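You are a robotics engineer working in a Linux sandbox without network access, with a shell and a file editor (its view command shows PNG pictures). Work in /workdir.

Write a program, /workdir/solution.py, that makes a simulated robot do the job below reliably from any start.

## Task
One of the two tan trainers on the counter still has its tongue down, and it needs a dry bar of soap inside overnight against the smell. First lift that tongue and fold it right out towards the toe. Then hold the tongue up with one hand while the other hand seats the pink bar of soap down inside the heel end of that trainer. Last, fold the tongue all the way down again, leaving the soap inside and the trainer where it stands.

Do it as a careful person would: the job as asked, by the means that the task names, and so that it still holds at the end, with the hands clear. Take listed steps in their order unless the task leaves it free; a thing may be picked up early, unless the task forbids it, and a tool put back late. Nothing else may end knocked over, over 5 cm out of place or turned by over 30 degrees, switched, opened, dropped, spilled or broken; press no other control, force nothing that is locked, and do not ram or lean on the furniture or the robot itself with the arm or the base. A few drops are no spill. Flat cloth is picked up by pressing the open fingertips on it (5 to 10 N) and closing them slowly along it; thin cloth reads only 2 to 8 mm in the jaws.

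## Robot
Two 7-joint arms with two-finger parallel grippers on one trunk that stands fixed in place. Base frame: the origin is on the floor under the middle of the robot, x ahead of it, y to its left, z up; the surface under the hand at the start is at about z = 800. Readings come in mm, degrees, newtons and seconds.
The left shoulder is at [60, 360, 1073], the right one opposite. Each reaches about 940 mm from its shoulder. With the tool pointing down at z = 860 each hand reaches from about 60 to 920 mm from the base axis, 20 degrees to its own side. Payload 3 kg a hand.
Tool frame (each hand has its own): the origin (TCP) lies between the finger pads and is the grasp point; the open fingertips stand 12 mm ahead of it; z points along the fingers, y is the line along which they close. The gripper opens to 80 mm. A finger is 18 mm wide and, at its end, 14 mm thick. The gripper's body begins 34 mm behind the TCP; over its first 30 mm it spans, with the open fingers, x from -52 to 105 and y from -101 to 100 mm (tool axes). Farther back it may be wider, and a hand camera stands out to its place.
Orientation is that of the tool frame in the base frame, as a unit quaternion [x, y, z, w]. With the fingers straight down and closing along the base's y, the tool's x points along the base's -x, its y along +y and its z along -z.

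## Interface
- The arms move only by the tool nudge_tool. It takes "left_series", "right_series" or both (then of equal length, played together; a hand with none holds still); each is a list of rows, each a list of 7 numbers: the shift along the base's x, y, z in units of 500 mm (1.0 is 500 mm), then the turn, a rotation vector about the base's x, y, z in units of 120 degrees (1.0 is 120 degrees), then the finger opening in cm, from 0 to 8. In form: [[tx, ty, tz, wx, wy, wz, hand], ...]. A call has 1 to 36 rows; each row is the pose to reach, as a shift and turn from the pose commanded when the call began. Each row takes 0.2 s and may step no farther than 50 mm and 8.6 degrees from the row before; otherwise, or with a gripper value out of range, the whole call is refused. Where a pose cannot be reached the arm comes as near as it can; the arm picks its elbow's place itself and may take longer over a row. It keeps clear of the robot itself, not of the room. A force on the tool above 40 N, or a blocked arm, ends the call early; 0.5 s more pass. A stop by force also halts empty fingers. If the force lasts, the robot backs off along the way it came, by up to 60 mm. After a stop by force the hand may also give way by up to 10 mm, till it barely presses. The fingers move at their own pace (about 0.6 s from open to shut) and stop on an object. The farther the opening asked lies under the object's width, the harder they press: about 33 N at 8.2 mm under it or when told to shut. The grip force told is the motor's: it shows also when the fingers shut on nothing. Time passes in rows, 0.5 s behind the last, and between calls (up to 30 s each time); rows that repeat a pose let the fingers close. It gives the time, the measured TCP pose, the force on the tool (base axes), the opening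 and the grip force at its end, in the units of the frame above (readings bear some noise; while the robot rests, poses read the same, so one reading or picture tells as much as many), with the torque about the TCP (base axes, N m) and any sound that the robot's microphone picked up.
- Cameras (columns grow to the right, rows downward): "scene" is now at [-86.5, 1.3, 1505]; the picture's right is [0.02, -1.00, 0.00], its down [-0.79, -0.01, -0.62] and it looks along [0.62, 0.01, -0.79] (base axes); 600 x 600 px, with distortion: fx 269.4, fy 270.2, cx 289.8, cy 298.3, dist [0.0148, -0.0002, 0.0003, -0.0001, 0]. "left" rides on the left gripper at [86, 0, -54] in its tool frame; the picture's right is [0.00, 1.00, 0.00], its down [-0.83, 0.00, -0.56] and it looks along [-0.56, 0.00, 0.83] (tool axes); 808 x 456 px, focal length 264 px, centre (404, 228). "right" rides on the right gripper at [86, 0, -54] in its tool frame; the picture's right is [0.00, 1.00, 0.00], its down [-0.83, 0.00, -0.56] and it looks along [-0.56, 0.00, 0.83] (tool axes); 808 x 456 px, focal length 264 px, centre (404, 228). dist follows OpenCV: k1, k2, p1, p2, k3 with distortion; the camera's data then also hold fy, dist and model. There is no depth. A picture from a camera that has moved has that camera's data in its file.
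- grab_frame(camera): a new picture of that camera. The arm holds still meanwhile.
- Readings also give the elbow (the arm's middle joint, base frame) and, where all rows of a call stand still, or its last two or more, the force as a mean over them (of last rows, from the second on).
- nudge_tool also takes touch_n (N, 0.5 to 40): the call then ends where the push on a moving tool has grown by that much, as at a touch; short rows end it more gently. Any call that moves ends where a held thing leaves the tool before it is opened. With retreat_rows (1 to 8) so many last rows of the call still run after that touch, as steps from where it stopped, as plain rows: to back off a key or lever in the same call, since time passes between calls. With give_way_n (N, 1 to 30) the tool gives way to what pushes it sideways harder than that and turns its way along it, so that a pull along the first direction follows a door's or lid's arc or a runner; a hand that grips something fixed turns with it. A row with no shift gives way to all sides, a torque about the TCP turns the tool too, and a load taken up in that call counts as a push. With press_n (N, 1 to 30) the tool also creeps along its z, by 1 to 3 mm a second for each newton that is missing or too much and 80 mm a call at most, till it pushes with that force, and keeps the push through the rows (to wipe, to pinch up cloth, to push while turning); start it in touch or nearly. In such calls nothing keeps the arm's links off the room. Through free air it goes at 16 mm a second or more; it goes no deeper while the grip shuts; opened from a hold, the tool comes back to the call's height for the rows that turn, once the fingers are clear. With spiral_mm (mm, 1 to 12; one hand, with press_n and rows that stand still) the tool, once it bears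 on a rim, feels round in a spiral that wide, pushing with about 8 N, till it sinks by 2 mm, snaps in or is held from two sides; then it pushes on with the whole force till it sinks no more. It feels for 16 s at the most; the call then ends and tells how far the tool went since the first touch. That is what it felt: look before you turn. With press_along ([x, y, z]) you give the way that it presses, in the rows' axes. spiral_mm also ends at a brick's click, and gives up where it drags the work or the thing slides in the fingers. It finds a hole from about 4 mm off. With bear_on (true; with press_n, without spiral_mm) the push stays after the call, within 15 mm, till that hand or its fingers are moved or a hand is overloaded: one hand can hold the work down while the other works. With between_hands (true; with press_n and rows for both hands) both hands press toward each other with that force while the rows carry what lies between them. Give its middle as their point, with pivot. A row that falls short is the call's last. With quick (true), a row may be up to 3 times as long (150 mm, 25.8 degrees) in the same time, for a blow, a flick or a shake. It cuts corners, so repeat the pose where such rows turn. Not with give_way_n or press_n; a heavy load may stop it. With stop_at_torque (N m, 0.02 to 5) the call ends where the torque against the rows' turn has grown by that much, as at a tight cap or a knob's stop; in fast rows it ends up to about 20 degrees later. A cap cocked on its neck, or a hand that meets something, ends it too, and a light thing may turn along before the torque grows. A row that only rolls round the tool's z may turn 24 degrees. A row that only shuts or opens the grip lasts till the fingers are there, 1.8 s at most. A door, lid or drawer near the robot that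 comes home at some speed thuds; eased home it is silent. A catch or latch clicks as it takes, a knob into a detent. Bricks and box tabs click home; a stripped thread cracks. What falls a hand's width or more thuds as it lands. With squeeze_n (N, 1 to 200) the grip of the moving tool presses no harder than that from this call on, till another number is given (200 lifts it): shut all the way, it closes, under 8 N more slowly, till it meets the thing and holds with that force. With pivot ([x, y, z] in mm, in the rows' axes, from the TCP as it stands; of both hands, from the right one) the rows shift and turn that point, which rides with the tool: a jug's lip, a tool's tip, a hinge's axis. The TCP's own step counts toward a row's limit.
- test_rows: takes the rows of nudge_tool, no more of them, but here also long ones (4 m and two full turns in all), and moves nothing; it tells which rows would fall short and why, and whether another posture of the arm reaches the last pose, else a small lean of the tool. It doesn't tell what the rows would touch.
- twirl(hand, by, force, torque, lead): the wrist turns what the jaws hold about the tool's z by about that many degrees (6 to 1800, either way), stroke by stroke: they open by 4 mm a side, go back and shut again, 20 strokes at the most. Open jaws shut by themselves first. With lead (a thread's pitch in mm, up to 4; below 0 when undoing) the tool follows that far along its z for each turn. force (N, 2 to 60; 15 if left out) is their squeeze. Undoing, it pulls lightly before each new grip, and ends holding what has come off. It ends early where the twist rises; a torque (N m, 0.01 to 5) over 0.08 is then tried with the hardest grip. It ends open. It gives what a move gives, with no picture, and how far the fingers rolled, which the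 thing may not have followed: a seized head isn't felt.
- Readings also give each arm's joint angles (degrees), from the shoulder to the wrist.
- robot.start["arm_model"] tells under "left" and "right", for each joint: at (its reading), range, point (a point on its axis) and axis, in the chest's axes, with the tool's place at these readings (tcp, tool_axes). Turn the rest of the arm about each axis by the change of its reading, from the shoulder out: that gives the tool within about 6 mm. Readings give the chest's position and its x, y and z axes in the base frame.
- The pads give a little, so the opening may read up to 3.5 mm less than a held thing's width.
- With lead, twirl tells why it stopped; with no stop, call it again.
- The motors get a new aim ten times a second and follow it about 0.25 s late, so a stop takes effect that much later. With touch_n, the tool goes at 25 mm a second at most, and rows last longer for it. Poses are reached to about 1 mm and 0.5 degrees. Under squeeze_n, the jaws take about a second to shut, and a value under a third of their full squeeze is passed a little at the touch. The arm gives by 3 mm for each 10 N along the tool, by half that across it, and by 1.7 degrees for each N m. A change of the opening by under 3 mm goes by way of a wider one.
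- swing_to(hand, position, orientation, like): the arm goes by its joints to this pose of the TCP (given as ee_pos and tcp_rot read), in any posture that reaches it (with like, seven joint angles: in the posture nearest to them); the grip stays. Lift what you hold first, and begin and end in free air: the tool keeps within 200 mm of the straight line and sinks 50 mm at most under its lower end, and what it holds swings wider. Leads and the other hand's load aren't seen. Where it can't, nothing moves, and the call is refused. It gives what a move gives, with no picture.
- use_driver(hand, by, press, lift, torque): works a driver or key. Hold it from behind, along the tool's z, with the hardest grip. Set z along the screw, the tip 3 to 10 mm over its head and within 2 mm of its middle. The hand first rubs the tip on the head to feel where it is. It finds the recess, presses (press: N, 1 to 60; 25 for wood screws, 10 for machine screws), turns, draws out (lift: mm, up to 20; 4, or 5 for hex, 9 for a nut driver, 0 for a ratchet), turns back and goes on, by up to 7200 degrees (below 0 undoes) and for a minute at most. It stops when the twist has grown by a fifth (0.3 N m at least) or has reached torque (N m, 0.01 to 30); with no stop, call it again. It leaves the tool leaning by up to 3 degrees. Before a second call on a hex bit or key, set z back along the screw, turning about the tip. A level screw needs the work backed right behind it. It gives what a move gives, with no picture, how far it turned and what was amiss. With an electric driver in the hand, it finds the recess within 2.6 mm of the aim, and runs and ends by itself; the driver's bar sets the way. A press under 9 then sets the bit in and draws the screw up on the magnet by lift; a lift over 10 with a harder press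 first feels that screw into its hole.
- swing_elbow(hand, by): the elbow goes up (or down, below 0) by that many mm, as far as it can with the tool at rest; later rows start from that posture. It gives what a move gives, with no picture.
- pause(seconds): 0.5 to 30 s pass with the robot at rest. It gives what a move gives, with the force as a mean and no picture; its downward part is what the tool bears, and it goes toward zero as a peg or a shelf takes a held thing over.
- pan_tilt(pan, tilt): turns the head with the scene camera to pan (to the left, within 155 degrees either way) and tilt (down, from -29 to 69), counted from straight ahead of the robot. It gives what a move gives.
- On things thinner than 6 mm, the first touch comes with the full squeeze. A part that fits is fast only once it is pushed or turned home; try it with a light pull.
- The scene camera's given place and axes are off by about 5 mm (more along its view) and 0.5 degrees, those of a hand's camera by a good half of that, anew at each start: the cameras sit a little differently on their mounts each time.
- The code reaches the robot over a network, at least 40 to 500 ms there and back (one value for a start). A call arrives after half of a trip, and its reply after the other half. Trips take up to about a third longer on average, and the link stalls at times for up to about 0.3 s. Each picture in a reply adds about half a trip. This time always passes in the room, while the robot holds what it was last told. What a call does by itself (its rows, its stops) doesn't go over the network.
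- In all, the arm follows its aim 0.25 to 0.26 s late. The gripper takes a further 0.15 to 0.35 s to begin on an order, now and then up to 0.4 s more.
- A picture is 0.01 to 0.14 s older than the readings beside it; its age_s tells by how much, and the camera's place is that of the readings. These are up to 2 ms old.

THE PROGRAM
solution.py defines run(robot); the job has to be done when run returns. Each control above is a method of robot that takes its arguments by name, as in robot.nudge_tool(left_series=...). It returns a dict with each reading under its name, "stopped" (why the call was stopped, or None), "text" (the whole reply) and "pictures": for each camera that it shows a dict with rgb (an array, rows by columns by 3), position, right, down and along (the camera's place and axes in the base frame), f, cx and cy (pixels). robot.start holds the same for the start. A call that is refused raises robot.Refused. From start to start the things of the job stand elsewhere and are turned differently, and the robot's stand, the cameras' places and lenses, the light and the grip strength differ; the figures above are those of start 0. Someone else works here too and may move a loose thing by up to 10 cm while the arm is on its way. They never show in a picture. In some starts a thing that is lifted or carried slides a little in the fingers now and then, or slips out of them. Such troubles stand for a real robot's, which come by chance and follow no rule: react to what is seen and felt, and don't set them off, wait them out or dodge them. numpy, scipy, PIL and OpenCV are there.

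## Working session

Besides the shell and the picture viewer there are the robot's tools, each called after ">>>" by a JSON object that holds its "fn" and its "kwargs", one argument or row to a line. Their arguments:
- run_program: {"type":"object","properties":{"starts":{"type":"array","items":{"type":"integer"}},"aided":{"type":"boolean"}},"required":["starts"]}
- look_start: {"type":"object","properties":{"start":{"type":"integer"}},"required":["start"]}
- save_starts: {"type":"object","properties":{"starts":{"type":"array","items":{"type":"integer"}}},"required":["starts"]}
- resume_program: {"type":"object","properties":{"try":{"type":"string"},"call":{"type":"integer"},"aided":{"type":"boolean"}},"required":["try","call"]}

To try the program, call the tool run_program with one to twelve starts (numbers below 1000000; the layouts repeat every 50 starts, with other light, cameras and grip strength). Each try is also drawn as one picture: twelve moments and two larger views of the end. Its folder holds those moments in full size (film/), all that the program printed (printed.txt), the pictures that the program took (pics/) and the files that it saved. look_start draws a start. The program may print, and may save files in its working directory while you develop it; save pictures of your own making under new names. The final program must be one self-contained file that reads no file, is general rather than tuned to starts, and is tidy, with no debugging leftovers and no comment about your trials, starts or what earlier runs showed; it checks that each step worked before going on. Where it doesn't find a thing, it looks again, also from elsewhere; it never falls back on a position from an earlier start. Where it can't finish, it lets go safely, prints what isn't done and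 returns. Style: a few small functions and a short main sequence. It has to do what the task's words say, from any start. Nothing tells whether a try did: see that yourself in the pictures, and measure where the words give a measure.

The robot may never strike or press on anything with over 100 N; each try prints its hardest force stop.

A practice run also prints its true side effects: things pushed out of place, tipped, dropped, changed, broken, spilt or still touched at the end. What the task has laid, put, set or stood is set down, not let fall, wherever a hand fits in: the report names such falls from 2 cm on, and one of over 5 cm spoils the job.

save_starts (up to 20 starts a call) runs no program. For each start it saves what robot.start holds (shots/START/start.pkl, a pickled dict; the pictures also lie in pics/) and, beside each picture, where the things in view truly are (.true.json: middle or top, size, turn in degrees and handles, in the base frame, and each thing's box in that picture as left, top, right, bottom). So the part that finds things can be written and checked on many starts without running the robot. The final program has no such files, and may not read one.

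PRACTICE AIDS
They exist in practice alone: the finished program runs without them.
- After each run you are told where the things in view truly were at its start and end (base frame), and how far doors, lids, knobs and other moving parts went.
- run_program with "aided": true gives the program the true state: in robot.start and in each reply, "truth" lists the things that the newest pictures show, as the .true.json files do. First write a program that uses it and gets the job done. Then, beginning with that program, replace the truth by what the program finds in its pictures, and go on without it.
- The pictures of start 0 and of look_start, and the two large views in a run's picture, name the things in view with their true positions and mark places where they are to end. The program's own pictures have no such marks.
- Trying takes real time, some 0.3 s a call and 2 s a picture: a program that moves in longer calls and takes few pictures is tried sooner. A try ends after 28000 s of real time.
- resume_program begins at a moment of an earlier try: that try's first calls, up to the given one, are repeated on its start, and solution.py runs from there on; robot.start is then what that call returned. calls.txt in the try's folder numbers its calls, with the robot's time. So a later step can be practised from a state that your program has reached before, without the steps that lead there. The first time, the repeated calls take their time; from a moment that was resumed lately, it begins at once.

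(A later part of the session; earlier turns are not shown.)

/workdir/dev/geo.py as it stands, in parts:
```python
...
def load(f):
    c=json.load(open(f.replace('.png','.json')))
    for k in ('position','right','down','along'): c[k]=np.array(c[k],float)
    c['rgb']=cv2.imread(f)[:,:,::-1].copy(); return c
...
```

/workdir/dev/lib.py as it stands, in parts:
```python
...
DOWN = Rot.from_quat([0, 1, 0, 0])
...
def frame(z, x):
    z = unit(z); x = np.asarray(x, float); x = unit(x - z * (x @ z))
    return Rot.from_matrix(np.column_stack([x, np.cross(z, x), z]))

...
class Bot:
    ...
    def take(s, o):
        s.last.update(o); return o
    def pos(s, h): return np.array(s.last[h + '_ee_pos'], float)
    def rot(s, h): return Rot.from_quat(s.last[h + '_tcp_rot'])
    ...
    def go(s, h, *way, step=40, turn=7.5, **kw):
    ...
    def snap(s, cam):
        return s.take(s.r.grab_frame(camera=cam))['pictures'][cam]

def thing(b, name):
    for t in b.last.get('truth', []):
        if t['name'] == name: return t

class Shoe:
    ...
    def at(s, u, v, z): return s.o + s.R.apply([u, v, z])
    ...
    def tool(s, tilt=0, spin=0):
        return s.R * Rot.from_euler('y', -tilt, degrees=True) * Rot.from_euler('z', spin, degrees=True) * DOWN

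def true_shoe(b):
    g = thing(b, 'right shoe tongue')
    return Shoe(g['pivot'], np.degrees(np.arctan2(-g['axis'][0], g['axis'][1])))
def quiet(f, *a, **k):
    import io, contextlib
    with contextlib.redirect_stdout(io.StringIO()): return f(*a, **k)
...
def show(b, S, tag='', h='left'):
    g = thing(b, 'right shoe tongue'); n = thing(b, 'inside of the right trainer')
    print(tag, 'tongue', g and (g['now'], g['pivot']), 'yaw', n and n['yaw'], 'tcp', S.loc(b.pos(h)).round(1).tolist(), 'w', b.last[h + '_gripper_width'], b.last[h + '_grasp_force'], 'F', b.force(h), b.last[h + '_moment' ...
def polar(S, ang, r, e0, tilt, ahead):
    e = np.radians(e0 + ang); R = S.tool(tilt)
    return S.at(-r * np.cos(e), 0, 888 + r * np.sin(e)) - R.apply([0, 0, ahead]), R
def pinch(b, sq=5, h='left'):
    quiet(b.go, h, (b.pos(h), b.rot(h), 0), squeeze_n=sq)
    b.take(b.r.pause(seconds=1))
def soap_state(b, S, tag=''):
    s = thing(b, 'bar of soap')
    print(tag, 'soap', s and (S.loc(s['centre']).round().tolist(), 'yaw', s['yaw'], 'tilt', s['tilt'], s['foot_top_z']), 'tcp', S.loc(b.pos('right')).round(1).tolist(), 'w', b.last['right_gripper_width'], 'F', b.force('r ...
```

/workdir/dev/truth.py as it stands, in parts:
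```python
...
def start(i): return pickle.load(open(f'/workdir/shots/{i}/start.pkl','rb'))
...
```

>>> {"fn": "resume_program", "kwargs": {
  "try": "009_start0",
  "call": 94,
  "aided": true
}}

```text
start 0: the program ran to its end; ended at 178 s after 15 calls; force stops 0; side effects: soap bar was dropped, not set down; bar of soap was let fall 5 cm into its place; picture: runs/013_start0/film.png
truly, at the start (base frame, mm): right shoe tongue middle [652.0, 64.0, 904.0], turned to -0.0 degrees (shut 0.0, open 160.0); bar of soap middle [370.0, -86.0, 815.0], turned -7.0 degrees; inside of the right trainer top [645.0, 61.0, 836.0], turned 8.0 degrees; tile cleaner bottle trigger middle [847.0, -306.0, 1025.0], turned to -0.0 degrees (shut 0.0, open 20.0); toothbrush middle [688.0, 338.0, 863.0], turned 51.0 degrees; clear plastic box middle [697.0, 336.0, 830.0], turned -78.0 degrees; left tan trainer middle [661.0, 192.0, 861.0], turned 10.0 degrees; left shoe tongue middle [786.0, 214.0, 892.0], turned to 159.7 degrees (shut 0.0, open 160.0); clear lid middle [696.0, 341.0, 802.0], turned -78.0 degrees; spray head middle [819.0, 633.0, 1105.0], turned to 0.0 degrees (shut -25.0, open 30.0); dial middle [720.0, -350.0, 848.0], turned to 0.0 degrees (shut 0.0, open 355.0); dryer door middle [596.0, -606.0, 1022.0], turned to 0.0 degrees (shut 0.0, open 115.0); tile cleaner bottle middle [860.0, -340.0, 935.0], turned -70.0 degrees; bottle cap middle [904.0, 126.0, 1028.0], turned -140.0 degrees; right tan trainer middle [644.0, 63.0, 861.0], turned 8.0 degrees; sponge middle [750.0, -265.0, 816.0]
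truly, at the end (base frame, mm): right shoe tongue middle [770.0, 81.0, 892.0], turned to 160.0 degrees (shut 0.0, open 160.0); bar of soap middle [613.0, 59.0, 847.0], turned 11.0 degrees; inside of the right trainer top [645.0, 61.0, 836.0], turned 8.0 degrees; right tan trainer middle [644.0, 62.0, 861.0], turned 8.0 degrees; left tan trainer middle [661.0, 192.0, 861.0], turned 10.0 degrees; left shoe tongue middle [786.0, 214.0, 892.0], turned to 159.7 degrees (shut 0.0, open 160.0); soft white brush middle [832.0, 72.0, 818.0], turned -122.0 degrees; shoe soap bottle middle [904.0, 126.0, 916.0], turned -140.0 degrees; shoelace middle [583.0, -191.0, 802.0]; toothbrush middle [688.0, 338.0, 863.0], turned 51.0 degrees; yellow-green cloth middle [832.0, -108.0, 806.0]; clear plastic box middle [697.0, 336.0, 830.0], turned -78.0 degrees; clear lid middle [696.0, 341.0, 802.0], turned -78.0 degrees; horsehair brush middle [914.0, 223.0, 819.0], turned -137.0 degrees; sponge middle [750.0, -265.0, 816.0]; big water bottle middle [992.0, 167.0, 961.0], turned -125.0 degrees
truly, parts that move: right shoe tongue turns from 0 (shut) to 160 (open) degrees: -0 at the start, -0 to 160 on the way, 160 at the end; tile cleaner bottle trigger turns from 0 (shut) to 20 (open) degrees: -0 at the start, -0 to -0 on the way, -0 at the end; left shoe tongue turns from 0 (shut) to 160 (open) degrees: 159.7 at the start, 159.7 to 159.7 on the way, 159.7 at the end; spray head turns from -25 (shut) to 30 (open) degrees: 0 at the start, 0 to 0 on the way, 0 at the end; dial turns from 0 (shut) to 355 (open) degrees: 0 at the start, 0 to 0 on the way, 0 at the end; dryer door turns from 0 (shut) to 115 (open) degrees: 0 at the start, 0 to 0 on the way, 0 at the end
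 soap ([-359.0, -109.0, 815.0], 'yaw', -7.0, 'tilt', 0, [800.0, 830.0]) tcp [-331.5, -116.0, 819.1] w 53.2 F [0.6, 0.7, 0.0] 
 soap ([-141.0, -0.0, 964.0], 'yaw', 7.0, 'tilt', 70, [918.0, 1010.0]) tcp [-134.9, -0.1, 992.2] w 53.0 F [0.0, 0.3, -1.2] 
down soap ([-142.0, 1.0, 893.0], 'yaw', 6.0, 'tilt', 70, [847.0, 940.0]) tcp [-135.0, 0.1, 921.3] w 53.0 F [1.1, 1.2, 0.2] stopped in row 16 (r
released soap ([-98.0, 1.0, 847.0], 'yaw', 11.0, 'tilt', 5, [828.0, 865.0]) tcp [-135.4, -0.6, 922.5] w 66.0 F [-0.2, 0.1, 0.1] 
 soap ([-98.0, 1.0, 847.0], 'yaw', 11.0, 'tilt', 5, [828.0, 865.0]) tcp [-100.3, 0.7, 1009.9] w 79.6 F [-0.2, -0.3, 0.0]
```

```bash
cd /workdir
cat > dev/e10.py <<'E'
def run(robot):
    b = Bot(robot)
    S = true_shoe(b)
    quiet(b.go, 'right', ([350, -300, 1100], DOWN))
    for tau in (30, 22, 15):
        p, R = polar(S, 155, 90, 15, tau, 3)
        quiet(b.go, 'left', (p + [-30, 0, 100], R))
        b.go('left', (p, R)); print('tau', tau, b.last['left_joint angles'], b.last['left_elbow'])
        for t in (20, 30, 40, 50):
            Rr = S.tool(t); q = S.at(-142 + 20 * np.sin(np.radians(t)), 0, 890)
            rows = b.rows('right', [(S.at(-260, -100, 1000), Rr), (S.at(-180, 0, 970), Rr), (q, Rr)], step=30)
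            o = robot.test_rows(right_series=rows)
            print(' t', t, len(rows), o['text'][:330])
E
cat dev/lib.py dev/e10.py > solution.py
```

```text
(no output)
```

>>> {"fn": "run_program", "kwargs": {
  "starts": [31],
  "aided": true
}}

```text
start 31: the program ran to its end; ended at 18 s after 19 calls; force stops 0; side effects: none; picture: runs/014_start31/film.png
truly, at the start (base frame, mm): right shoe tongue middle [702.0, 14.0, 904.0], turned to -0.0 degrees (shut 0.0, open 160.0); bar of soap middle [458.0, -180.0, 815.0], turned -100.0 degrees; inside of the right trainer top [695.0, 11.0, 836.0], turned 8.0 degrees; toothbrush middle [738.0, 288.0, 863.0], turned 51.0 degrees; clear plastic box middle [747.0, 286.0, 830.0], turned -78.0 degrees; spray head middle [869.0, 583.0, 1105.0], turned to 0.0 degrees (shut -25.0, open 30.0); left shoe tongue middle [836.0, 164.0, 892.0], turned to 159.7 degrees (shut 0.0, open 160.0); left tan trainer middle [711.0, 142.0, 861.0], turned 10.0 degrees; clear lid middle [746.0, 291.0, 802.0], turned -78.0 degrees; shoelace middle [633.0, -241.0, 802.0]; bottle cap middle [954.0, 76.0, 1028.0], turned -140.0 degrees
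truly, at the end (base frame, mm): right shoe tongue middle [702.0, 14.0, 904.0], turned to -0.0 degrees (shut 0.0, open 160.0); bar of soap middle [458.0, -180.0, 815.0], turned -100.0 degrees; inside of the right trainer top [695.0, 11.0, 836.0], turned 8.0 degrees; soft white brush middle [882.0, 22.0, 818.0], turned -122.0 degrees; shoe soap bottle middle [954.0, 76.0, 916.0], turned -140.0 degrees; left shoe tongue middle [836.0, 164.0, 892.0], turned to 159.7 degrees (shut 0.0, open 160.0); bottle cap middle [954.0, 76.0, 1028.0], turned -140.0 degrees; right tan trainer middle [694.0, 13.0, 861.0], turned 8.0 degrees; left tan trainer middle [711.0, 142.0, 861.0], turned 10.0 degrees; horsehair brush middle [964.0, 173.0, 819.0], turned -137.0 degrees; big water bottle middle [1042.0, 117.0, 961.0], turned -125.0 degrees; yellow-green cloth middle [882.0, -158.0, 806.0]; toothbrush middle [994.0, -145.0, 810.0], turned 91.0 degrees; white brush tray middle [1018.0, -145.0, 823.0], turned 0.0 degrees; stiff black brush middle [1040.0, -125.0, 821.0], turned -87.0 degrees; clear plastic box middle [747.0, 286.0, 830.0], turned -78.0 degrees
truly, parts that move: right shoe tongue turns from 0 (shut) to 160 (open) degrees: -0 at the start, -0 to -0 on the way, -0 at the end; spray head turns from -25 (shut) to 30 (open) degrees: 0 at the start, 0 to 0 on the way, 0 at the end; left shoe tongue turns from 0 (shut) to 160 (open) degrees: 159.7 at the start, 159.7 to 159.7 on the way, 159.7 at the end
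eft to [846.3  35.2 906.2] at [847.   35.4 906.6] rot err 0.2 F [-0.9  0.3  0.7] w 80.0 stop None pics []
tau 30 [25.4, 57.4, -2.2, 62.2, -23.4, 36.9, 48.6] [339.7, 230.5, 1172.9]
 t 20 19 right hand would fall short: row 14, 15, 16, 17, 18, 19 (row 14: the arm would meet the other arm; short by 26.0 mm and 0.0 degrees; no clear posture reaches the last pose from here; it does with the tool turned by [23.0, -18.0, 7.0] degrees about the base axes)
 t 30 19 right hand would fall short: row 14, 15, 16, 17, 18, 19 (row 14: the arm would meet the other arm; short by 9.0 mm and 0.0 degrees; no clear posture reaches the last pose from here; it does with the tool turned by [21.0, -18.0, 11.0] degrees about the base axes)
 t 40 19 right hand would fall short: row 15, 16, 17, 18, 19 (row 15: the arm would meet the other arm; short by 19.0 mm and 0.0 degrees; no clear posture reaches the last pose from here; it does with the tool turned by [10.0, -9.0, 7.0] degrees about the base axes)
 t 50 19 right hand would fall short: row 15, 16, 17, 18, 19 (row 15: the arm would meet the other arm; short by 9.0 mm and 0.0 degrees; no clear posture reaches the last pose from here; it does with the tool turned by [10.0, 1.0, 11.0] degrees about the base axes)
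left to [846.6  35.3 906.4] at [845.3  35.9 906.6] rot err 0.2 F [ 0.   0.  -0.9] w 80.0 stop None pics []
tau 22 [23.2, 61.1, 1.8, 52.7, -17.2, 48.7, 41.1] [349.5, 234.0, 1155.2]
 t 20 19 right hand would fall short: row 14, 15, 16, 17, 18, 19 (row 14: the arm would meet the other arm; short by 7.0 mm and 0.0 degrees; no clear posture reaches the last pose from here; it does with the tool turned by [11.0, -9.0, 4.0] degrees about the base axes)
 t 30 19 right hand would fall short: row 15, 16, 17, 18, 19 (row 15: the arm would meet the other arm; short by 12.0 mm and 0.0 degrees; another posture of the arm reaches the last pose)
 t 40 19 every row is in reach
 t 50 19 every row is in reach
left to [847.   35.3 906.5] at [845.3  36.  906.7] rot err 0.5 F [-0.1 -0.4 -0.2] w 80.0 stop None pics []
tau 15 [22.8, 72.4, 3.7, 29.9, -12.2, 65.5, 35.2] [358.4, 229.3, 1089.2]
 t 20 19 right hand would fall short: row 14, 15, 16, 17, 18, 19 (row 14: the arm would meet the other arm; short by 12.0 mm and 0.0 degrees; no clear posture reaches the last pose from here; it does with the tool turned by [14.0, 2.0, 5.0] degrees about the base axes)
 t 30 19 every row is in reach
 t 40 19 every row is in reach
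 t 50 19 every row is in reach
```

```bash
cd /workdir; r=$(ls -d runs/*|tail -1); head -9 $r/printed.txt | cut -c1-400
```

```text
left to [846.3  35.2 906.2] at [847.   35.4 906.6] rot err 0.2 F [-0.9  0.3  0.7] w 80.0 stop None pics []
tau 30 [25.4, 57.4, -2.2, 62.2, -23.4, 36.9, 48.6] [339.7, 230.5, 1172.9]
 t 20 19 right hand would fall short: row 14, 15, 16, 17, 18, 19 (row 14: the arm would meet the other arm; short by 26.0 mm and 0.0 degrees; no clear posture reaches the last pose from here; it does with the tool turned by [23.0, -18.0, 7.0] degrees about the base axes)
 t 30 19 right hand would fall short: row 14, 15, 16, 17, 18, 19 (row 14: the arm would meet the other arm; short by 9.0 mm and 0.0 degrees; no clear posture reaches the last pose from here; it does with the tool turned by [21.0, -18.0, 11.0] degrees about the base axes)
 t 40 19 right hand would fall short: row 15, 16, 17, 18, 19 (row 15: the arm would meet the other arm; short by 19.0 mm and 0.0 degrees; no clear posture reaches the last pose from here; it does with the tool turned by [10.0, -9.0, 7.0] degrees about the base axes)
 t 50 19 right hand would fall short: row 15, 16, 17, 18, 19 (row 15: the arm would meet the other arm; short by 9.0 mm and 0.0 degrees; no clear posture reaches the last pose from here; it does with the tool turned by [10.0, 1.0, 11.0] degrees about the base axes)
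left to [846.6  35.3 906.4] at [845.3  35.9 906.6] rot err 0.2 F [ 0.   0.  -0.9] w 80.0 stop None pics []
tau 22 [23.2, 61.1, 1.8, 52.7, -17.2, 48.7, 41.1] [349.5, 234.0, 1155.2]
 t 20 19 right hand would fall short: row 14, 15, 16, 17, 18, 19 (row 14: the arm would meet the other arm; short by 7.0 mm and 0.0 degrees; no clear posture reaches the last pose from here; it does with the tool turned by [11.0, -9.0, 4.0] degrees about the base axes)
```

```bash
cd /workdir
cat > dev/kin.py <<'E'
import pickle,numpy as np
from scipy.spatial.transform import Rotation as Rot
from scipy.optimize import least_squares
M=pickle.load(open('/workdir/shots/0/start.pkl','rb'))['arm_model']
C=np.array([0,0,1073.])
def fk(h,q):
    m=M[h]; R=np.eye(3); t=np.zeros(3); pts=[]
    for p,a,q0,qq in zip(m['point'],m['axis'],m['at'],q):
        p=np.array(p); a=np.array(a)/np.linalg.norm(a)
        pts.append(R@p+t+C)
        r=Rot.from_rotvec(a*np.radians(qq-q0)).as_matrix()
        t=R@(p-r@p)+t; R=R@r
    return R@np.array(m['tcp'])+t+C, Rot.from_matrix(R@np.array(m['tool_axes']).T), np.array(pts)
def ik(h,p,R,q0,w=.02):
    rg=np.array(M[h]['range']); mid=rg.mean(1); half=(rg[:,1]-rg[:,0])/2
    def f(q):
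        a,b,_=fk(h,q)
        return np.r_[a-p,(b*R.inv()).as_rotvec()*300,w*(q-q0),2*((q-mid)/half)**3]
    s=least_squares(f,np.clip(q0,rg[:,0]+1,rg[:,1]-1),bounds=(rg[:,0],rg[:,1]),max_nfev=60)
    return s.x,np.linalg.norm(s.fun[:6]),np.min(half-np.abs(s.x-mid))
def box(lo,hi,s=4):
    ax=[np.linspace(a,b,max(2,int((b-a)/s)+1)) for a,b in zip(lo,hi)]
    P=np.stack(np.meshgrid(*ax,indexing='ij'),-1); m=np.ones(P.shape[:3],bool); m[1:-1,1:-1,1:-1]=False
    return P[m]
def hand(g):
    out={'body':np.vstack([box((-22,-102,-60),(22,102,-34)),box((-30,-98,-100),(30,98,-60))]),'box':box((-52,-16,-75),(-25,16,-38)),'cam':np.vstack([box((72,-15,-75),(105,15,-42)),box((25,-5,-95),(75,5,-65))]),'link':box((-45,-45,-260),(45,45,-100),8)}
    f=np.vstack([box((-9,0,-6),(9,14,12),3),box((-10,5,-15),(10,20,-6),3),box((-10.5,10,-34),(10.5,26,-15),3)])+[0,g/2,0]
    out['finger']=np.vstack([f,f*[1,-1,1]]); return out
E
cat > /tmp/t.py <<'E'
import sys; sys.path.insert(0,'/workdir/dev')
from kin import *; from lib import frame
from scipy.spatial import cKDTree
def poses(phi,d,t,aR,wR,s=1):
    f,tt=np.radians(phi),np.radians(t)
    # soap frame x=a, z=w(up in shoe), y=n
    zL=np.array([-np.sin(f),-s*np.cos(f),0]); RL=frame(zL,[-np.cos(f),s*np.sin(f),0]); pL=np.array([d,0,0])-3*zL
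    zR=np.array([np.sin(tt),0,-np.cos(tt)]); RR=frame(zR,[-1,0,0]); pR=np.array([aR,0,wR])-3*zR
    return pL,RL,pR,RR
if __name__=='__main__':
  for phi,d,t,aR,wR in [(45,24,30,15,13),(45,24,30,5,13),(45,27,30,18,13),(40,24,30,15,13),(30,24,30,15,13),(45,24,40,15,13),(45,24,20,15,13),(60,24,30,18,13),(90,24,30,18,13)]:
    pL,RL,pR,RR=poses(phi,d,t,aR,wR)
    A=hand(62);B=hand(46); res=[]
    for a in A:
        T=cKDTree(RL.apply(A[a])+pL)
        for b in B: res.append((round(T.query(RR.apply(B[b])+pR)[0].min(),1).item(),a,b))
    print(phi,d,t,aR,wR,sorted(res)[:4])
E
cp /tmp/t.py dev/hand_over.py; python3 /tmp/t.py
```

```text
45 24 30 15 13 [(7.8, 'finger', 'body'), (8.7, 'body', 'finger'), (10.9, 'finger', 'box'), (13.1, 'finger', 'finger')]
45 24 30 5 13 [(12.6, 'finger', 'body'), (15.6, 'finger', 'box'), (17.9, 'body', 'finger'), (19.2, 'finger', 'finger')]
45 27 30 18 13 [(7.8, 'finger', 'body'), (8.7, 'body', 'finger'), (10.9, 'finger', 'box'), (13.1, 'finger', 'finger')]
40 24 30 15 13 [(6.6, 'body', 'finger'), (7.6, 'finger', 'body'), (10.3, 'finger', 'box'), (12.7, 'finger', 'finger')]
30 24 30 15 13 [(3.7, 'body', 'finger'), (6.7, 'finger', 'body'), (8.2, 'body', 'body'), (8.8, 'finger', 'box')]
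45 24 40 15 13 [(8.6, 'body', 'finger'), (10.3, 'finger', 'body'), (14.0, 'finger', 'finger'), (14.7, 'cam', 'body')]
45 24 20 15 13 [(4.3, 'finger', 'body'), (5.7, 'finger', 'box'), (7.5, 'body', 'box'), (9.5, 'body', 'finger')]
60 24 30 18 13 [(6.3, 'finger', 'body'), (11.5, 'finger', 'box'), (12.1, 'finger', 'finger'), (13.0, 'body', 'box')]
90 24 30 18 13 [(7.8, 'finger', 'body'), (14.9, 'finger', 'box'), (15.1, 'finger', 'finger'), (18.6, 'body', 'box')]
```

```bash
cd /workdir; cat > /tmp/t2.py <<'E'
import sys; sys.path.insert(0,'/workdir/dev')
from hand_over import *
np.set_printoptions(suppress=True,linewidth=200)
qL=np.array(M['left']['at']);qR=np.array(M['right']['at'])
for c in ([330,-30,940],[380,-120,940]):
 for s in (1,):
  for psi in (45,60,75,90):
   for rho in (0,20,35):
    pL,RL,pR,RR=poses(45,24,30,15,13,s)
    W=Rot.from_euler('z',psi,degrees=True)*Rot.from_euler('x',s*rho,degrees=True)
    out=f'{c} s{s} psi{psi} rho{rho}'
    for h,p,R,q in (('left',pL,RL,qL),('right',pR,RR,qR)):
        x,e,m=ik(h,W.apply(p)+c,W*R,q)
        pts=fk(h,x)[2]; low=min((W*R).apply(v)[:,2].min() for v in hand(60).values())+W.apply(p)[2]+c[2]
        out+=f' | {x.round().astype(int).tolist()} e{e:.0f} m{m:.0f} wr{pts[4].round().astype(int).tolist()} low{low:.0f}'
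    print(out)
E
python3 /tmp/t2.py
```

```text
[330, -30, 940] s1 psi45 rho0 | [12, 9, 19, 155, 119, 79, -78] e0 m19 wr[328, 197, 1026] low838 | [35, -12, 15, 165, -8, -3, 14] e0 m9 wr[229, -161, 1092] low939
[330, -30, 940] s1 psi45 rho20 | [18, 1, 18, 155, 116, 63, -54] e0 m19 wr[320, 172, 1070] low848 | [27, -13, 28, 156, 87, 17, -65] e0 m18 wr[233, -106, 1133] low926
[330, -30, 940] s1 psi45 rho35 | [20, -2, 19, 153, 108, 54, -33] e0 m21 wr[319, 152, 1095] low863 | [23, -12, 23, 156, 92, 33, -70] e0 m18 wr[273, -137, 1135] low909
[330, -30, 940] s1 psi60 rho0 | [16, 5, 21, 162, 142, 78, -83] e0 m12 wr[277, 191, 1027] low838 | [44, -11, 17, 159, 62, 3, -60] e0 m15 wr[200, -103, 1113] low939
[330, -30, 940] s1 psi60 rho20 | [22, -3, 20, 160, 139, 58, -59] e0 m14 wr[276, 164, 1073] low848 | [29, -12, 21, 155, 76, 27, -71] e0 m19 wr[259, -121, 1138] low926
[330, -30, 940] s1 psi60 rho35 | [22, -6, 23, 157, 130, 46, -38] e0 m17 wr[279, 142, 1098] low863 | [24, -9, 17, 153, 77, 43, -72] e0 m21 wr[304, -146, 1137] low909
[330, -30, 940] s1 psi75 rho0 | [-31, 8, 76, 166, 164, 76, -94] e0 m0 wr[237, 178, 1028] low838 | [37, -13, 20, 158, 68, 14, -81] e0 m16 wr[220, -106, 1128] low939
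[330, -30, 940] s1 psi75 rho20 | [62, -6, -13, 162, 164, 53, -70] e2 m0 wr[244, 151, 1076] low848 | [29, -11, 17, 153, 65, 37, -78] e0 m21 wr[286, -128, 1144] low926
[330, -30, 940] s1 psi75 rho35 | [18, -9, 34, 158, 155, 40, -46] e0 m9 wr[247, 126, 1102] low863 | [23, -6, 15, 148, 64, 53, -76] e0 m26 wr[337, -144, 1140] low909
[330, -30, 940] s1 psi90 rho0 | [-44, 56, 74, 167, 164, 78, -143] e0 m0 wr[231, 192, 993] low838 | [36, -13, 17, 156, 64, 24, -94] e0 m18 wr[242, -115, 1138] low939
[330, -30, 940] s1 psi90 rho20 | [-6, -99, 109, 159, 164, 36, 45] e36 m0 wr[118, 82, 981] low848 | [27, -8, 15, 149, 56, 46, -85] e0 m25 wr[313, -127, 1150] low926
[330, -30, 940] s1 psi90 rho35 | [-11, -92, 105, 162, 164, 47, 46] e3 m0 wr[137, 98, 1001] low863 | [20, -1, 16, 142, 53, 61, -80] e0 m32 wr[367, -133, 1143] low909
[380, -120, 940] s1 psi45 rho0 | [15, 20, 24, 139, 124, 70, -76] e0 m35 wr[375, 107, 1025] low838 | [54, -17, -23, 170, -14, -3, 0] e0 m4 wr[262, -237, 1091] low939
[380, -120, 940] s1 psi45 rho20 | [21, 14, 22, 137, 119, 55, -52] e0 m37 wr[367, 82, 1069] low848 | [22, -17, 14, 160, 77, 26, -71] e0 m14 wr[287, -190, 1138] low926
[380, -120, 940] s1 psi45 rho35 | [22, 12, 22, 135, 108, 45, -30] e0 m39 wr[365, 63, 1092] low863 | [17, -14, 10, 158, 78, 42, -72] e0 m16 wr[325, -225, 1137] low909
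[380, -120, 940] s1 psi60 rho0 | [19, 16, 25, 145, 146, 69, -84] e0 m18 wr[329, 101, 1028] low838 | [32, -17, 13, 162, 68, 12, -79] e0 m12 wr[253, -167, 1127] low939
[380, -120, 940] s1 psi60 rho20 | [27, 10, 20, 141, 142, 50, -61] e0 m22 wr[328, 74, 1073] low848 | [23, -15, 9, 158, 65, 36, -78] e0 m16 wr[312, -204, 1144] low926
[380, -120, 940] s1 psi60 rho35 | [27, 9, 22, 138, 132, 38, -40] e0 m32 wr[331, 52, 1099] low863 | [17, -10, 7, 153, 65, 52, -76] e0 m21 wr[357, -231, 1140] low909
[380, -120, 940] s1 psi75 rho0 | [-11, 26, 58, 147, 164, 66, -106] e0 m0 wr[302, 97, 1025] low838 | [31, -17, 9, 161, 63, 22, -92] e0 m13 wr[272, -182, 1136] low939
[380, -120, 940] s1 psi75 rho20 | [38, 8, 13, 144, 164, 48, -69] e10 m0 wr[300, 65, 1076] low848 | [22, -12, 6, 154, 56, 45, -85] e0 m20 wr[338, -209, 1149] low926
[380, -120, 940] s1 psi75 rho35 | [38, 7, 14, 139, 159, 33, -53] e0 m5 wr[307, 39, 1104] low863 | [15, -5, 7, 147, 54, 61, -81] e0 m27 wr[389, -228, 1144] low909
[380, -120, 940] s1 psi90 rho0 | [-33, 77, 72, 149, 164, 71, -158] e0 m0 wr[289, 110, 973] low838 | [30, -17, 5, 159, 56, 31, -102] e0 m15 wr[294, -194, 1144] low939
[380, -120, 940] s1 psi90 rho20 | [155, 99, -78, 141, 164, 36, 40] e27 m0 wr[171, -7, 981] low848 | [20, -9, 6, 149, 47, 54, -92] e0 m25 wr[365, -207, 1155] low926
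[380, -120, 940] s1 psi90 rho35 | [147, 66, -80, 141, 164, 38, 16] e0 m0 wr[195, -7, 1039] low863 | [13, -1, 9, 141, 45, 68, -86] e0 m33 wr[418, -215, 1148] low909
```

```bash
cd /workdir; cat > /tmp/t2.py <<'E'
import sys; sys.path.insert(0,'/workdir/dev')
from hand_over import *
np.set_printoptions(suppress=True,linewidth=200)
qL=np.array(M['left']['at']);qR=np.array(M['right']['at'])
for c in ([430,-100,940],):
 for s in (-1,):
  for psi in (75,90,110,130,150):
   for rho in (35,55,75,90):
    pL,RL,pR,RR=poses(45,24,30,15,13,s)
    W=Rot.from_euler('z',psi,degrees=True)*Rot.from_euler('x',s*rho,degrees=True)
    out=f'psi{psi} rho{rho}'
    for h,p,R,q in (('left',pL,RL,qL),('right',pR,RR,qR)):
        x,e,m=ik(h,W.apply(p)+c,W*R,q)
        pts=fk(h,x)[2]; low=min((W*R).apply(v)[:,2].min() for v in hand(60).values())+W.apply(p)[2]+c[2]
        out+=f' | {x.round().astype(int).tolist()} e{e:.0f} m{m:.0f} wr{pts[4].round().astype(int).tolist()} low{low:.0f}'
    print(out)
E
python3 /tmp/t2.py
```

```text
psi75 rho35 | [26, 31, 7, 105, 55, 85, 105] e0 m14 wr[536, 67, 1085] low863 | [22, -1, 23, 166, 20, -31, -61] e0 m2 wr[240, -180, 1038] low909
psi75 rho55 | [25, 23, 11, 115, 55, 68, 92] e0 m27 wr[487, 66, 1110] low890 | [41, -9, -1, 156, -145, 30, 88] e0 m18 wr[302, -162, 1123] low876
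psi75 rho75 | [23, 16, 16, 124, 60, 50, 76] e0 m43 wr[432, 63, 1120] low916 | [28, -5, 20, 162, -143, 57, 85] e0 m12 wr[249, -151, 1074] low850
psi75 rho90 | [23, 12, 20, 129, 69, 38, 60] e0 m45 wr[393, 57, 1119] low927 | [29, 4, 23, 164, -142, 81, 81] e0 m10 wr[222, -150, 1027] low838
psi90 rho35 | [22, 24, 12, 117, 66, 72, 105] e0 m14 wr[489, 89, 1085] low863 | [15, -1, 13, 167, -24, -31, -46] e0 m2 wr[284, -243, 1038] low909
psi90 rho55 | [22, 17, 15, 124, 67, 56, 93] e0 m26 wr[441, 76, 1109] low890 | [-15, -9, 55, 169, 0, -33, -62] e65 m0 wr[248, -209, 1051] low876
psi90 rho75 | [24, 12, 20, 130, 73, 38, 78] e0 m41 wr[389, 60, 1118] low916 | [-29, -26, 81, 163, -164, 49, 117] e6 m0 wr[238, -150, 1069] low850
psi90 rho90 | [25, 10, 23, 133, 85, 25, 61] e0 m41 wr[353, 42, 1119] low927 | [124, 5, -78, 168, -164, 78, 92] e0 m0 wr[234, -188, 1027] low838
psi110 rho35 | [16, 16, 21, 130, 86, 56, 103] e0 m16 wr[424, 96, 1088] low863 | [110, -24, -93, 164, -39, -18, -69] e0 m10 wr[311, -269, 1040] low909
psi110 rho55 | [21, 11, 22, 133, 88, 40, 92] e0 m27 wr[381, 68, 1110] low890 | [115, -44, -92, 170, 0, -33, -124] e33 m0 wr[260, -239, 1032] low876
psi110 rho75 | [25, 9, 25, 134, 96, 22, 76] e0 m40 wr[339, 34, 1120] low916 | [102, -95, -110, 170, 0, -33, -188] e69 m0 wr[259, -262, 1000] low850
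psi110 rho90 | [34, 10, 20, 131, 115, 9, 51] e0 m42 wr[320, 2, 1127] low927 | [101, -99, -127, 168, -36, -33, -182] e58 m0 wr[238, -258, 937] low838
psi130 rho35 | [-69, -26, 110, 139, 122, 66, 106] e0 m13 wr[353, 83, 1084] low863 | [20, -10, 10, 154, 83, 37, -180] e0 m20 wr[334, -199, 1135] low909
psi130 rho55 | [-58, -26, 105, 138, 121, 47, 99] e0 m20 wr[320, 45, 1104] low890 | [113, -47, -109, 163, -51, -20, -103] e0 m11 wr[310, -295, 988] low876
psi130 rho75 | [43, 10, 13, 129, 134, 7, 58] e0 m30 wr[321, -9, 1135] low916 | [115, -69, -119, 166, -45, -32, -140] e0 m1 wr[270, -276, 944] low850
psi130 rho90 | [97, 16, -40, 126, 147, 3, 46] e0 m17 wr[298, -42, 1132] low927 | [112, -87, -128, 160, -64, -30, -148] e0 m3 wr[269, -269, 893] low838
psi150 rho35 | [21, 9, 28, 137, 148, 33, 78] e0 m16 wr[333, 52, 1103] low863 | [20, -6, 4, 149, 64, 51, -185] e0 m24 wr[377, -221, 1140] low909
psi150 rho55 | [46, 10, 7, 130, 160, 15, 59] e0 m4 wr[329, 7, 1131] low890 | [129, -49, -119, 130, -142, -32, -19] e0 m1 wr[500, -304, 1005] low876
psi150 rho75 | [114, 23, -56, 125, 152, 4, 73] e0 m12 wr[277, -56, 1123] low916 | [122, -68, -120, 133, -136, -30, -49] e0 m3 wr[463, -324, 919] low850
psi150 rho90 | [46, 21, 25, 126, 87, -33, 119] e22 m0 wr[224, -77, 1075] low927 | [-1, 11, 9, 153, 97, 86, 106] e0 m13 wr[386, -314, 1024] low838
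```

```bash
cd /workdir; cat > /tmp/t3.py <<'E'
import sys; sys.path.insert(0,'/workdir/dev')
from hand_over import *
from lib import Shoe,DOWN
np.set_printoptions(suppress=True,linewidth=200)
qL=np.array(M['left']['at']);qR=np.array(M['right']['at'])
def follow(h,q,p,R,n=8):
    p0,R0,_=fk(h,q); d=(R*R0.inv()).as_rotvec(); mm=99;ee=0
    for k in range(1,n+1):
        q,e,m=ik(h,p0+(p-p0)*k/n,Rot.from_rotvec(d*k/n)*R0,q,.05); mm=min(mm,m); ee=max(ee,e)
    return q,ee,mm
if __name__=='__main__':
 for c in ([400,-60,1005],[440,-40,1005]):
  for psi in (20,35,50):
   for rho in (20,35,50):
    pL,RL,pR,RR=poses(45,24,30,15,13,1)
    W=Rot.from_euler('z',psi,degrees=True)*Rot.from_euler('x',rho,degrees=True)
    out=f'{c} psi{psi} rho{rho}'
    for h,p,R,q in (('left',pL,RL,qL),('right',pR,RR,qR)):
        x,e,m=follow(h,q,W.apply(p)+c,W*R)
        pts=fk(h,x)[2]
        out+=f' | {x.round().astype(int).tolist()} e{e:.0f} m{m:.0f} wr{pts[4].round().astype(int).tolist()}'
    print(out)
 for c in ([330,-30],[370,-130],[472,-214]):
  for psi in (-30,0,30,60,90,120,150,180,210):
    P=Shoe(c,psi); R=P.tool(-45); p=P.at(24,0,817)
    q,e,m=follow('left',qL,P.at(0,0,1000),P.tool(0) if psi<170 else Shoe(c,150).tool(0)); x,e,m=follow('left',q,p,R)
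    print(c,psi,x.round().astype(int).tolist(),f'e{e:.0f} m{m:.0f}',fk('left',x)[2][4].round())
E
cp /tmp/t3.py dev/follow.py; time python3 /tmp/t3.py
```

```text
[400, -60, 1005] psi20 rho20 | [18, 12, 12, 129, 81, 76, -35] e0 m43 wr[456, 142, 1121] | [39, -18, 7, 158, 47, 6, -13] e0 m16 wr[257, -147, 1155]
[400, -60, 1005] psi20 rho35 | [18, 10, 14, 127, 72, 71, -17] e0 m45 wr[453, 125, 1146] | [36, -18, 8, 154, 88, 17, -48] e0 m20 wr[282, -147, 1178]
[400, -60, 1005] psi20 rho50 | [18, 10, 16, 124, 60, 69, 1] e0 m49 wr[457, 106, 1165] | [30, -18, 5, 155, 102, 33, -59] e0 m19 wr[307, -183, 1173]
[400, -60, 1005] psi35 rho20 | [22, 5, 10, 138, 97, 66, -38] e0 m35 wr[405, 148, 1123] | [37, -18, 6, 155, 58, 17, -38] e0 m19 wr[279, -149, 1174]
[400, -60, 1005] psi35 rho35 | [21, 3, 13, 136, 86, 60, -18] e0 m37 wr[404, 131, 1147] | [32, -17, 5, 153, 76, 31, -52] e0 m21 wr[311, -170, 1183]
[400, -60, 1005] psi35 rho50 | [20, 4, 15, 133, 73, 58, 3] e0 m41 wr[411, 117, 1164] | [26, -14, 3, 152, 85, 46, -58] e0 m22 wr[342, -203, 1173]
[400, -60, 1005] psi50 rho20 | [26, -1, 10, 145, 116, 56, -43] e0 m28 wr[357, 141, 1127] | [33, -17, 6, 152, 57, 29, -53] e0 m22 wr[306, -159, 1187]
[400, -60, 1005] psi50 rho35 | [25, -2, 13, 143, 103, 48, -21] e0 m31 wr[357, 125, 1149] | [27, -14, 4, 148, 67, 44, -59] e0 m26 wr[345, -183, 1189]
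[400, -60, 1005] psi50 rho50 | [23, -2, 16, 140, 87, 46, 3] e0 m34 wr[364, 114, 1163] | [22, -9, 3, 146, 73, 59, -61] e0 m28 wr[382, -211, 1175]
[440, -40, 1005] psi20 rho20 | [14, 16, 11, 124, 77, 79, -34] e0 m47 wr[495, 163, 1119] | [34, -10, 10, 150, 48, 7, -16] e0 m24 wr[297, -123, 1157]
[440, -40, 1005] psi20 rho35 | [14, 14, 13, 122, 68, 74, -17] e0 m50 wr[493, 145, 1145] | [32, -10, 9, 146, 87, 18, -48] e0 m27 wr[322, -127, 1178]
[440, -40, 1005] psi20 rho50 | [15, 14, 14, 118, 57, 72, 1] e0 m53 wr[497, 126, 1165] | [27, -10, 7, 147, 101, 33, -59] e0 m27 wr[347, -163, 1173]
[440, -40, 1005] psi35 rho20 | [17, 8, 9, 134, 92, 69, -36] e0 m39 wr[443, 169, 1122] | [32, -10, 9, 147, 58, 18, -39] e0 m27 wr[320, -127, 1175]
[440, -40, 1005] psi35 rho35 | [17, 7, 12, 132, 82, 63, -17] e0 m42 wr[444, 152, 1146] | [28, -9, 8, 145, 75, 32, -52] e0 m29 wr[351, -150, 1183]
[440, -40, 1005] psi35 rho50 | [16, 7, 14, 128, 69, 61, 3] e0 m45 wr[451, 137, 1164] | [23, -7, 6, 144, 85, 46, -58] e0 m30 wr[381, -183, 1172]
[440, -40, 1005] psi50 rho20 | [22, 2, 9, 141, 110, 59, -41] e0 m32 wr[395, 162, 1126] | [29, -9, 9, 144, 57, 30, -53] e0 m30 wr[346, -138, 1188]
[440, -40, 1005] psi50 rho35 | [21, 1, 12, 139, 98, 51, -19] e0 m35 wr[396, 146, 1148] | [23, -7, 8, 141, 66, 45, -58] e0 m33 wr[385, -164, 1189]
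[440, -40, 1005] psi50 rho50 | [19, 1, 14, 136, 82, 49, 4] e0 m38 wr[404, 134, 1163] | [18, -2, 6, 138, 72, 59, -60] e0 m36 wr[422, -192, 1174]
[330, -30] -30 [28, 41, 23, 102, 0, 82, 22] e0 m39 [ 444.  -58. 1021.]
[330, -30] 0 [16, 36, 28, 115, 15, 67, 34] e0 m37 [ 449.   20. 1015.]
[330, -30] 30 [6, 30, 34, 130, 34, 48, 41] e0 m35 [ 408.   81. 1011.]
[330, -30] 60 [-6, 28, 49, 142, 65, 27, 37] e0 m18 [ 345.  101. 1013.]
[330, -30] 90 [-61, -35, 114, 150, 125, 58, 41] e0 m8 [ 272.   94. 1010.]
[330, -30] 120 [-35, -59, 111, 152, 152, 47, 77] e4 m0 [177.  63. 977.]
[330, -30] 150 [-36, -58, 119, 140, 157, 13, 99] e53 m0 [131. -15. 954.]
[330, -30] 180 [-53, -55, 130, 120, 163, -20, 108] e78 m0 [ 140. -114.  944.]
[330, -30] 210 [-68, -53, 139, 111, 164, -33, 119] e112 m0 [ 195. -143.  946.]
[370, -130] -30 [36, 59, 23, 69, -2, 96, 27] e0 m40 [ 489. -153. 1019.]
[370, -130] 0 [24, 51, 28, 90, 11, 76, 43] e0 m48 [ 495.  -70. 1009.]
[370, -130] 30 [14, 42, 33, 110, 28, 51, 52] e0 m32 [ 450.   -4. 1002.]
[370, -130] 60 [30, 30, 19, 124, 70, 36, 43] e0 m6 [ 380.    9. 1009.]
[370, -130] 90 [-65, -47, 119, 133, 125, 58, 54] e0 m7 [ 298.    4. 1000.]
[370, -130] 120 [-46, -63, 115, 134, 145, 40, 85] e4 m0 [212. -31. 969.]
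[370, -130] 150 [-53, -58, 126, 119, 146, 4, 104] e51 m0 [ 167. -111.  948.]
[370, -130] 180 [-71, -60, 139, 93, 161, -32, 103] e91 m0 [ 186. -216.  949.]
[370, -130] 210 [-74, -59, 140, 95, 164, -33, 119] e114 m0 [ 217. -200.  945.]
[472, -214] -30 [44, 79, 17, 27, 0, 109, 24] e66 m20 [ 536. -178. 1031.]
[472, -214] 0 [36, 83, 31, 27, 2, 102, 49] e21 m16 [ 583. -129. 1007.]
[472, -214] 30 [27, 60, 23, 71, 24, 68, 59] e0 m33 [554. -79. 995.]
[472, -214] 60 [29, 47, 20, 97, 50, 40, 62] e0 m6 [475. -53. 993.]
[472, -214] 90 [90, 51, -45, 107, 113, 50, 62] e0 m5 [394. -73. 992.]
[472, -214] 120 [108, 61, -55, 108, 132, 31, 85] e0 m0 [ 313. -115.  968.]
[472, -214] 150 [96, 58, -34, 93, 124, -8, 107] e17 m0 [ 266. -192.  945.]
[472, -214] 180 [92, 69, -38, 68, 164, -33, 91] e50 m0 [ 291. -262.  962.]
[472, -214] 210 [93, 67, -38, 75, 164, -33, 113] e136 m0 [ 297. -241.  952.]
real	1m19.735s
user	1m18.323s
sys	0m0.421s
```

```bash
cd /workdir
cat >> dev/lib.py <<'E'
def soap_grips(phi=45, d=24, t=30, aR=15, wR=13):
    f, tt = np.radians(phi), np.radians(t)
    zL = np.array([-np.sin(f), -np.cos(f), 0]); RL = frame(zL, [-np.cos(f), np.sin(f), 0]); pL = np.array([d, 0, 0]) - 3 * zL
    zR = np.array([np.sin(tt), 0, -np.cos(tt)]); RR = frame(zR, [-1, 0, 0]); pR = np.array([aR, 0, wR]) - 3 * zR
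    return pL, RL, pR, RR
def exact(b, h, p, R, *g, **kw):
    quiet(b.go, h, (p, R, *g), **kw)
    if not b.last['stopped']: quiet(b.go, h, (p, R), (p, R), **kw)
E
cat > dev/e11.py <<'E'
def run(robot):
    b = Bot(robot)
    S = true_shoe(b)
    s = thing(b, 'bar of soap'); P = Shoe(s['centre'], s['yaw']); R = P.tool(-45)
    pL, RL, pR, RR = soap_grips()
    p = P.at(24, 0, 816) - R.apply([0, 0, 3])
    quiet(b.go, 'right', ([400, -420, 1150], DOWN))
    b.go('left', (p + [0, 0, 220], P.tool(-20)), (p + [0, 0, 50], R))
    exact(b, 'left', p, R, touch_n=4); print(b.pos('left') - p, b.last['stopped'], b.last['left_joint angles'])
    pinch(b, 30, 'left'); show(b, S); soap_state(b, S)
    b.go('left', (p + [0, 0, 160], R)); b.snap('left'); soap_state(b, S)
    W = Rot.from_euler('z', 50, degrees=True) * Rot.from_euler('x', 35, degrees=True); c = np.array([440, -40, 1005])
    exact(b, 'left', c + W.apply(pL), W * RL); print(b.last['left_joint angles']); b.snap('left'); soap_state(b, S)
    print(thing(b, 'bar of soap'))
    q, Q = c + W.apply(pR), W * RR
    b.go('right', (q - Q.apply([0, 0, 150]), Q, 48))
    b.go('right', (q - Q.apply([0, 0, 60]), Q)); b.snap('right')
    print(robot.test_rows(right_series=b.rows('right', [(q, Q)], step=5))['text'])
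    exact(b, 'right', q, Q, touch_n=3); print(b.pos('right') - q, b.last['stopped'], b.last['right_joint angles']); b.snap('right'); b.snap('left'); b.snap('scene')
    pinch(b, 30, 'right'); show(b, S, h='right'); soap_state(b, S)
    quiet(b.go, 'left', (b.pos('left'), b.rot('left'), 66)); b.take(robot.pause(seconds=.5))
    b.go('left', (b.pos('left') - b.rot('left').apply([0, 0, 80]), b.rot('left')), touch_n=3)
    show(b, S, h='right'); print(thing(b, 'bar of soap')); b.snap('right')
E
cat dev/lib.py dev/e11.py > solution.py
```

```text
(no output)
```

>>> {"fn": "run_program", "kwargs": {
  "starts": [16],
  "aided": true
}}

```text
start 16: the program ran to its end; ended at 38 s after 26 calls; force stops 0; side effects: soap bar tipped; soap bar is still touched; picture: runs/015_start16/film.png
truly, at the start (base frame, mm): right shoe tongue middle [702.0, 64.0, 904.0], turned to -0.0 degrees (shut 0.0, open 160.0); bar of soap middle [433.0, -129.0, 815.0], turned -6.0 degrees; inside of the right trainer top [695.0, 61.0, 836.0], turned 8.0 degrees; left tan trainer middle [711.0, 192.0, 861.0], turned 10.0 degrees; toothbrush middle [738.0, 338.0, 863.0], turned 51.0 degrees; tile cleaner bottle trigger middle [897.0, -306.0, 1025.0], turned to -0.0 degrees (shut 0.0, open 20.0); right tan trainer middle [694.0, 63.0, 861.0], turned 8.0 degrees; clear plastic box middle [747.0, 336.0, 830.0], turned -78.0 degrees; shoelace middle [633.0, -191.0, 802.0]; left shoe tongue middle [836.0, 214.0, 892.0], turned to 159.7 degrees (shut 0.0, open 160.0); shoelace middle [632.0, -336.0, 802.0]; clear lid middle [746.0, 341.0, 802.0], turned -78.0 degrees; dryer door middle [646.0, -606.0, 1022.0], turned to 0.0 degrees (shut 0.0, open 115.0); dial middle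 [770.0, -350.0, 848.0], turned to 0.0 degrees (shut 0.0, open 355.0)
truly, at the end (base frame, mm): right shoe tongue middle [702.0, 64.0, 904.0], turned to -0.0 degrees (shut 0.0, open 160.0); bar of soap middle [439.0, -41.0, 1004.0], turned 50.0 degrees; inside of the right trainer top [695.0, 61.0, 836.0], turned 8.0 degrees; right tan trainer middle [694.0, 63.0, 861.0], turned 8.0 degrees; shoelace middle [633.0, -191.0, 802.0]; left tan trainer middle [711.0, 192.0, 861.0], turned 10.0 degrees; shoelace middle [632.0, -336.0, 802.0]; left shoe tongue middle [836.0, 214.0, 892.0], turned to 159.7 degrees (shut 0.0, open 160.0)
truly, parts that move: right shoe tongue turns from 0 (shut) to 160 (open) degrees: -0 at the start, -0 to -0 on the way, -0 at the end; tile cleaner bottle trigger turns from 0 (shut) to 20 (open) degrees: -0 at the start, -0 to -0 on the way, -0 at the end; left shoe tongue turns from 0 (shut) to 160 (open) degrees: 159.7 at the start, 159.7 to 159.7 on the way, 159.7 at the end; dryer door turns from 0 (shut) to 115 (open) degrees: 0 at the start, 0 to 0 on the way, 0 at the end; dial turns from 0 (shut) to 355 (open) degrees: 0 at the start, 0 to 0 on the way, 0 at the end
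left to [ 459.  -131.7  868.1] at [ 459.5 -130.8  869.2] rot err 0.4 F [-1.3 -0.8  0.2] w 80.1 stop None pics []
[ 0.02177498 -0.26957853 -0.92132034] None [28.5, 60.8, 22.7, 66.9, 7.6, 90.7, 38.3]
 tongue (-0.0, [760.0, 73.0, 888.0]) yaw 8.0 tcp [-326.7, -161.0, 817.9] w 53.2 21.6 F [ 0.2 -0.3 -0.4] [0.02, -0.02, 0.01] None
 soap ([-352.0, -154.0, 815.0], 'yaw', -6.0, 'tilt', 0, [800.0, 830.0]) tcp [-426.2, -436.0, 1150.6] w 79.8 F [-0.4, 0.4, -0.3] 
left to [ 459.  -131.7  978.1] at [ 460.  -133.5  977.9] rot err 0.2 F [-0.7  0.2 -1.6] w 53.2 stop None pics []
 soap ([-351.0, -156.0, 975.0], 'yaw', -6.0, 'tilt', 0, [960.0, 990.0]) tcp [-426.1, -436.1, 1150.5] w 79.8 F [0.0, 0.7, -0.7] 
[0.1, 1.2, 32.9, 139.0, 98.3, 50.7, -20.2]
 soap ([-333.0, -69.0, 1003.0], 'yaw', 50.0, 'tilt', 56, [971.0, 1036.0]) tcp [-426.2, -436.3, 1150.5] w 79.8 F [-1.0, -0.1, 0.0] 
{'name': 'bar of soap', 'centre': [440.0, -42.0, 1003.0], 'size': [87.0, 57.0, 30.0], 'yaw': 50.0, 'tilt': 56, 'foot_top_z': [971.0, 1036.0]}
right to [ 464.4 -140.8 1124.2] at [ 466.5 -142.7 1126.2] rot err 0.2 F [-0.4 -0.5  0.7] w 48.1 stop None pics []
right to [ 459.1  -77.5 1060.3] at [ 456.4  -76.  1056.8] rot err 0.1 F [ 0.1 -0.3 -0.3] w 48.1 stop None pics []
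every row is in reach
[-0.4311941  -0.19077917 -0.07719602] None [44.2, -6.8, -12.8, 140.9, 64.0, 42.7, -57.2]
 tongue (-0.0, [760.0, 73.0, 888.0]) yaw None tcp [-316.6, -65.3, 1016.8] w 28.3 21.9 F [ 0.  -0.9 -0.1] [0.03, 0.03, -0.01] None
 soap ([-334.0, -68.0, 1004.0], 'yaw', 50.0, 'tilt', 55, [971.0, 1036.0]) tcp [-316.6, -65.3, 1016.8] w 28.3 F [0.0, -0.9, -0.1] 
left to [ 454.9   53.7 1037.6] at [ 453.4   54.5 1036.6] rot err 0.0 F [ 0.5 -0.5  0.2] w 66.1 stop None pics []
 tongue (-0.0, [760.0, 73.0, 888.0]) yaw None tcp [-316.6, -65.2, 1016.8] w 27.8 22.2 F [-0.1 -0.5  0.3] [0.02, 0.0, 0.0] None
{'name': 'bar of soap', 'centre': [439.0, -41.0, 1004.0], 'size': [87.0, 57.0, 30.0], 'yaw': 50.0, 'tilt': 55, 'foot_top_z': [971.0, 1036.0]}
```

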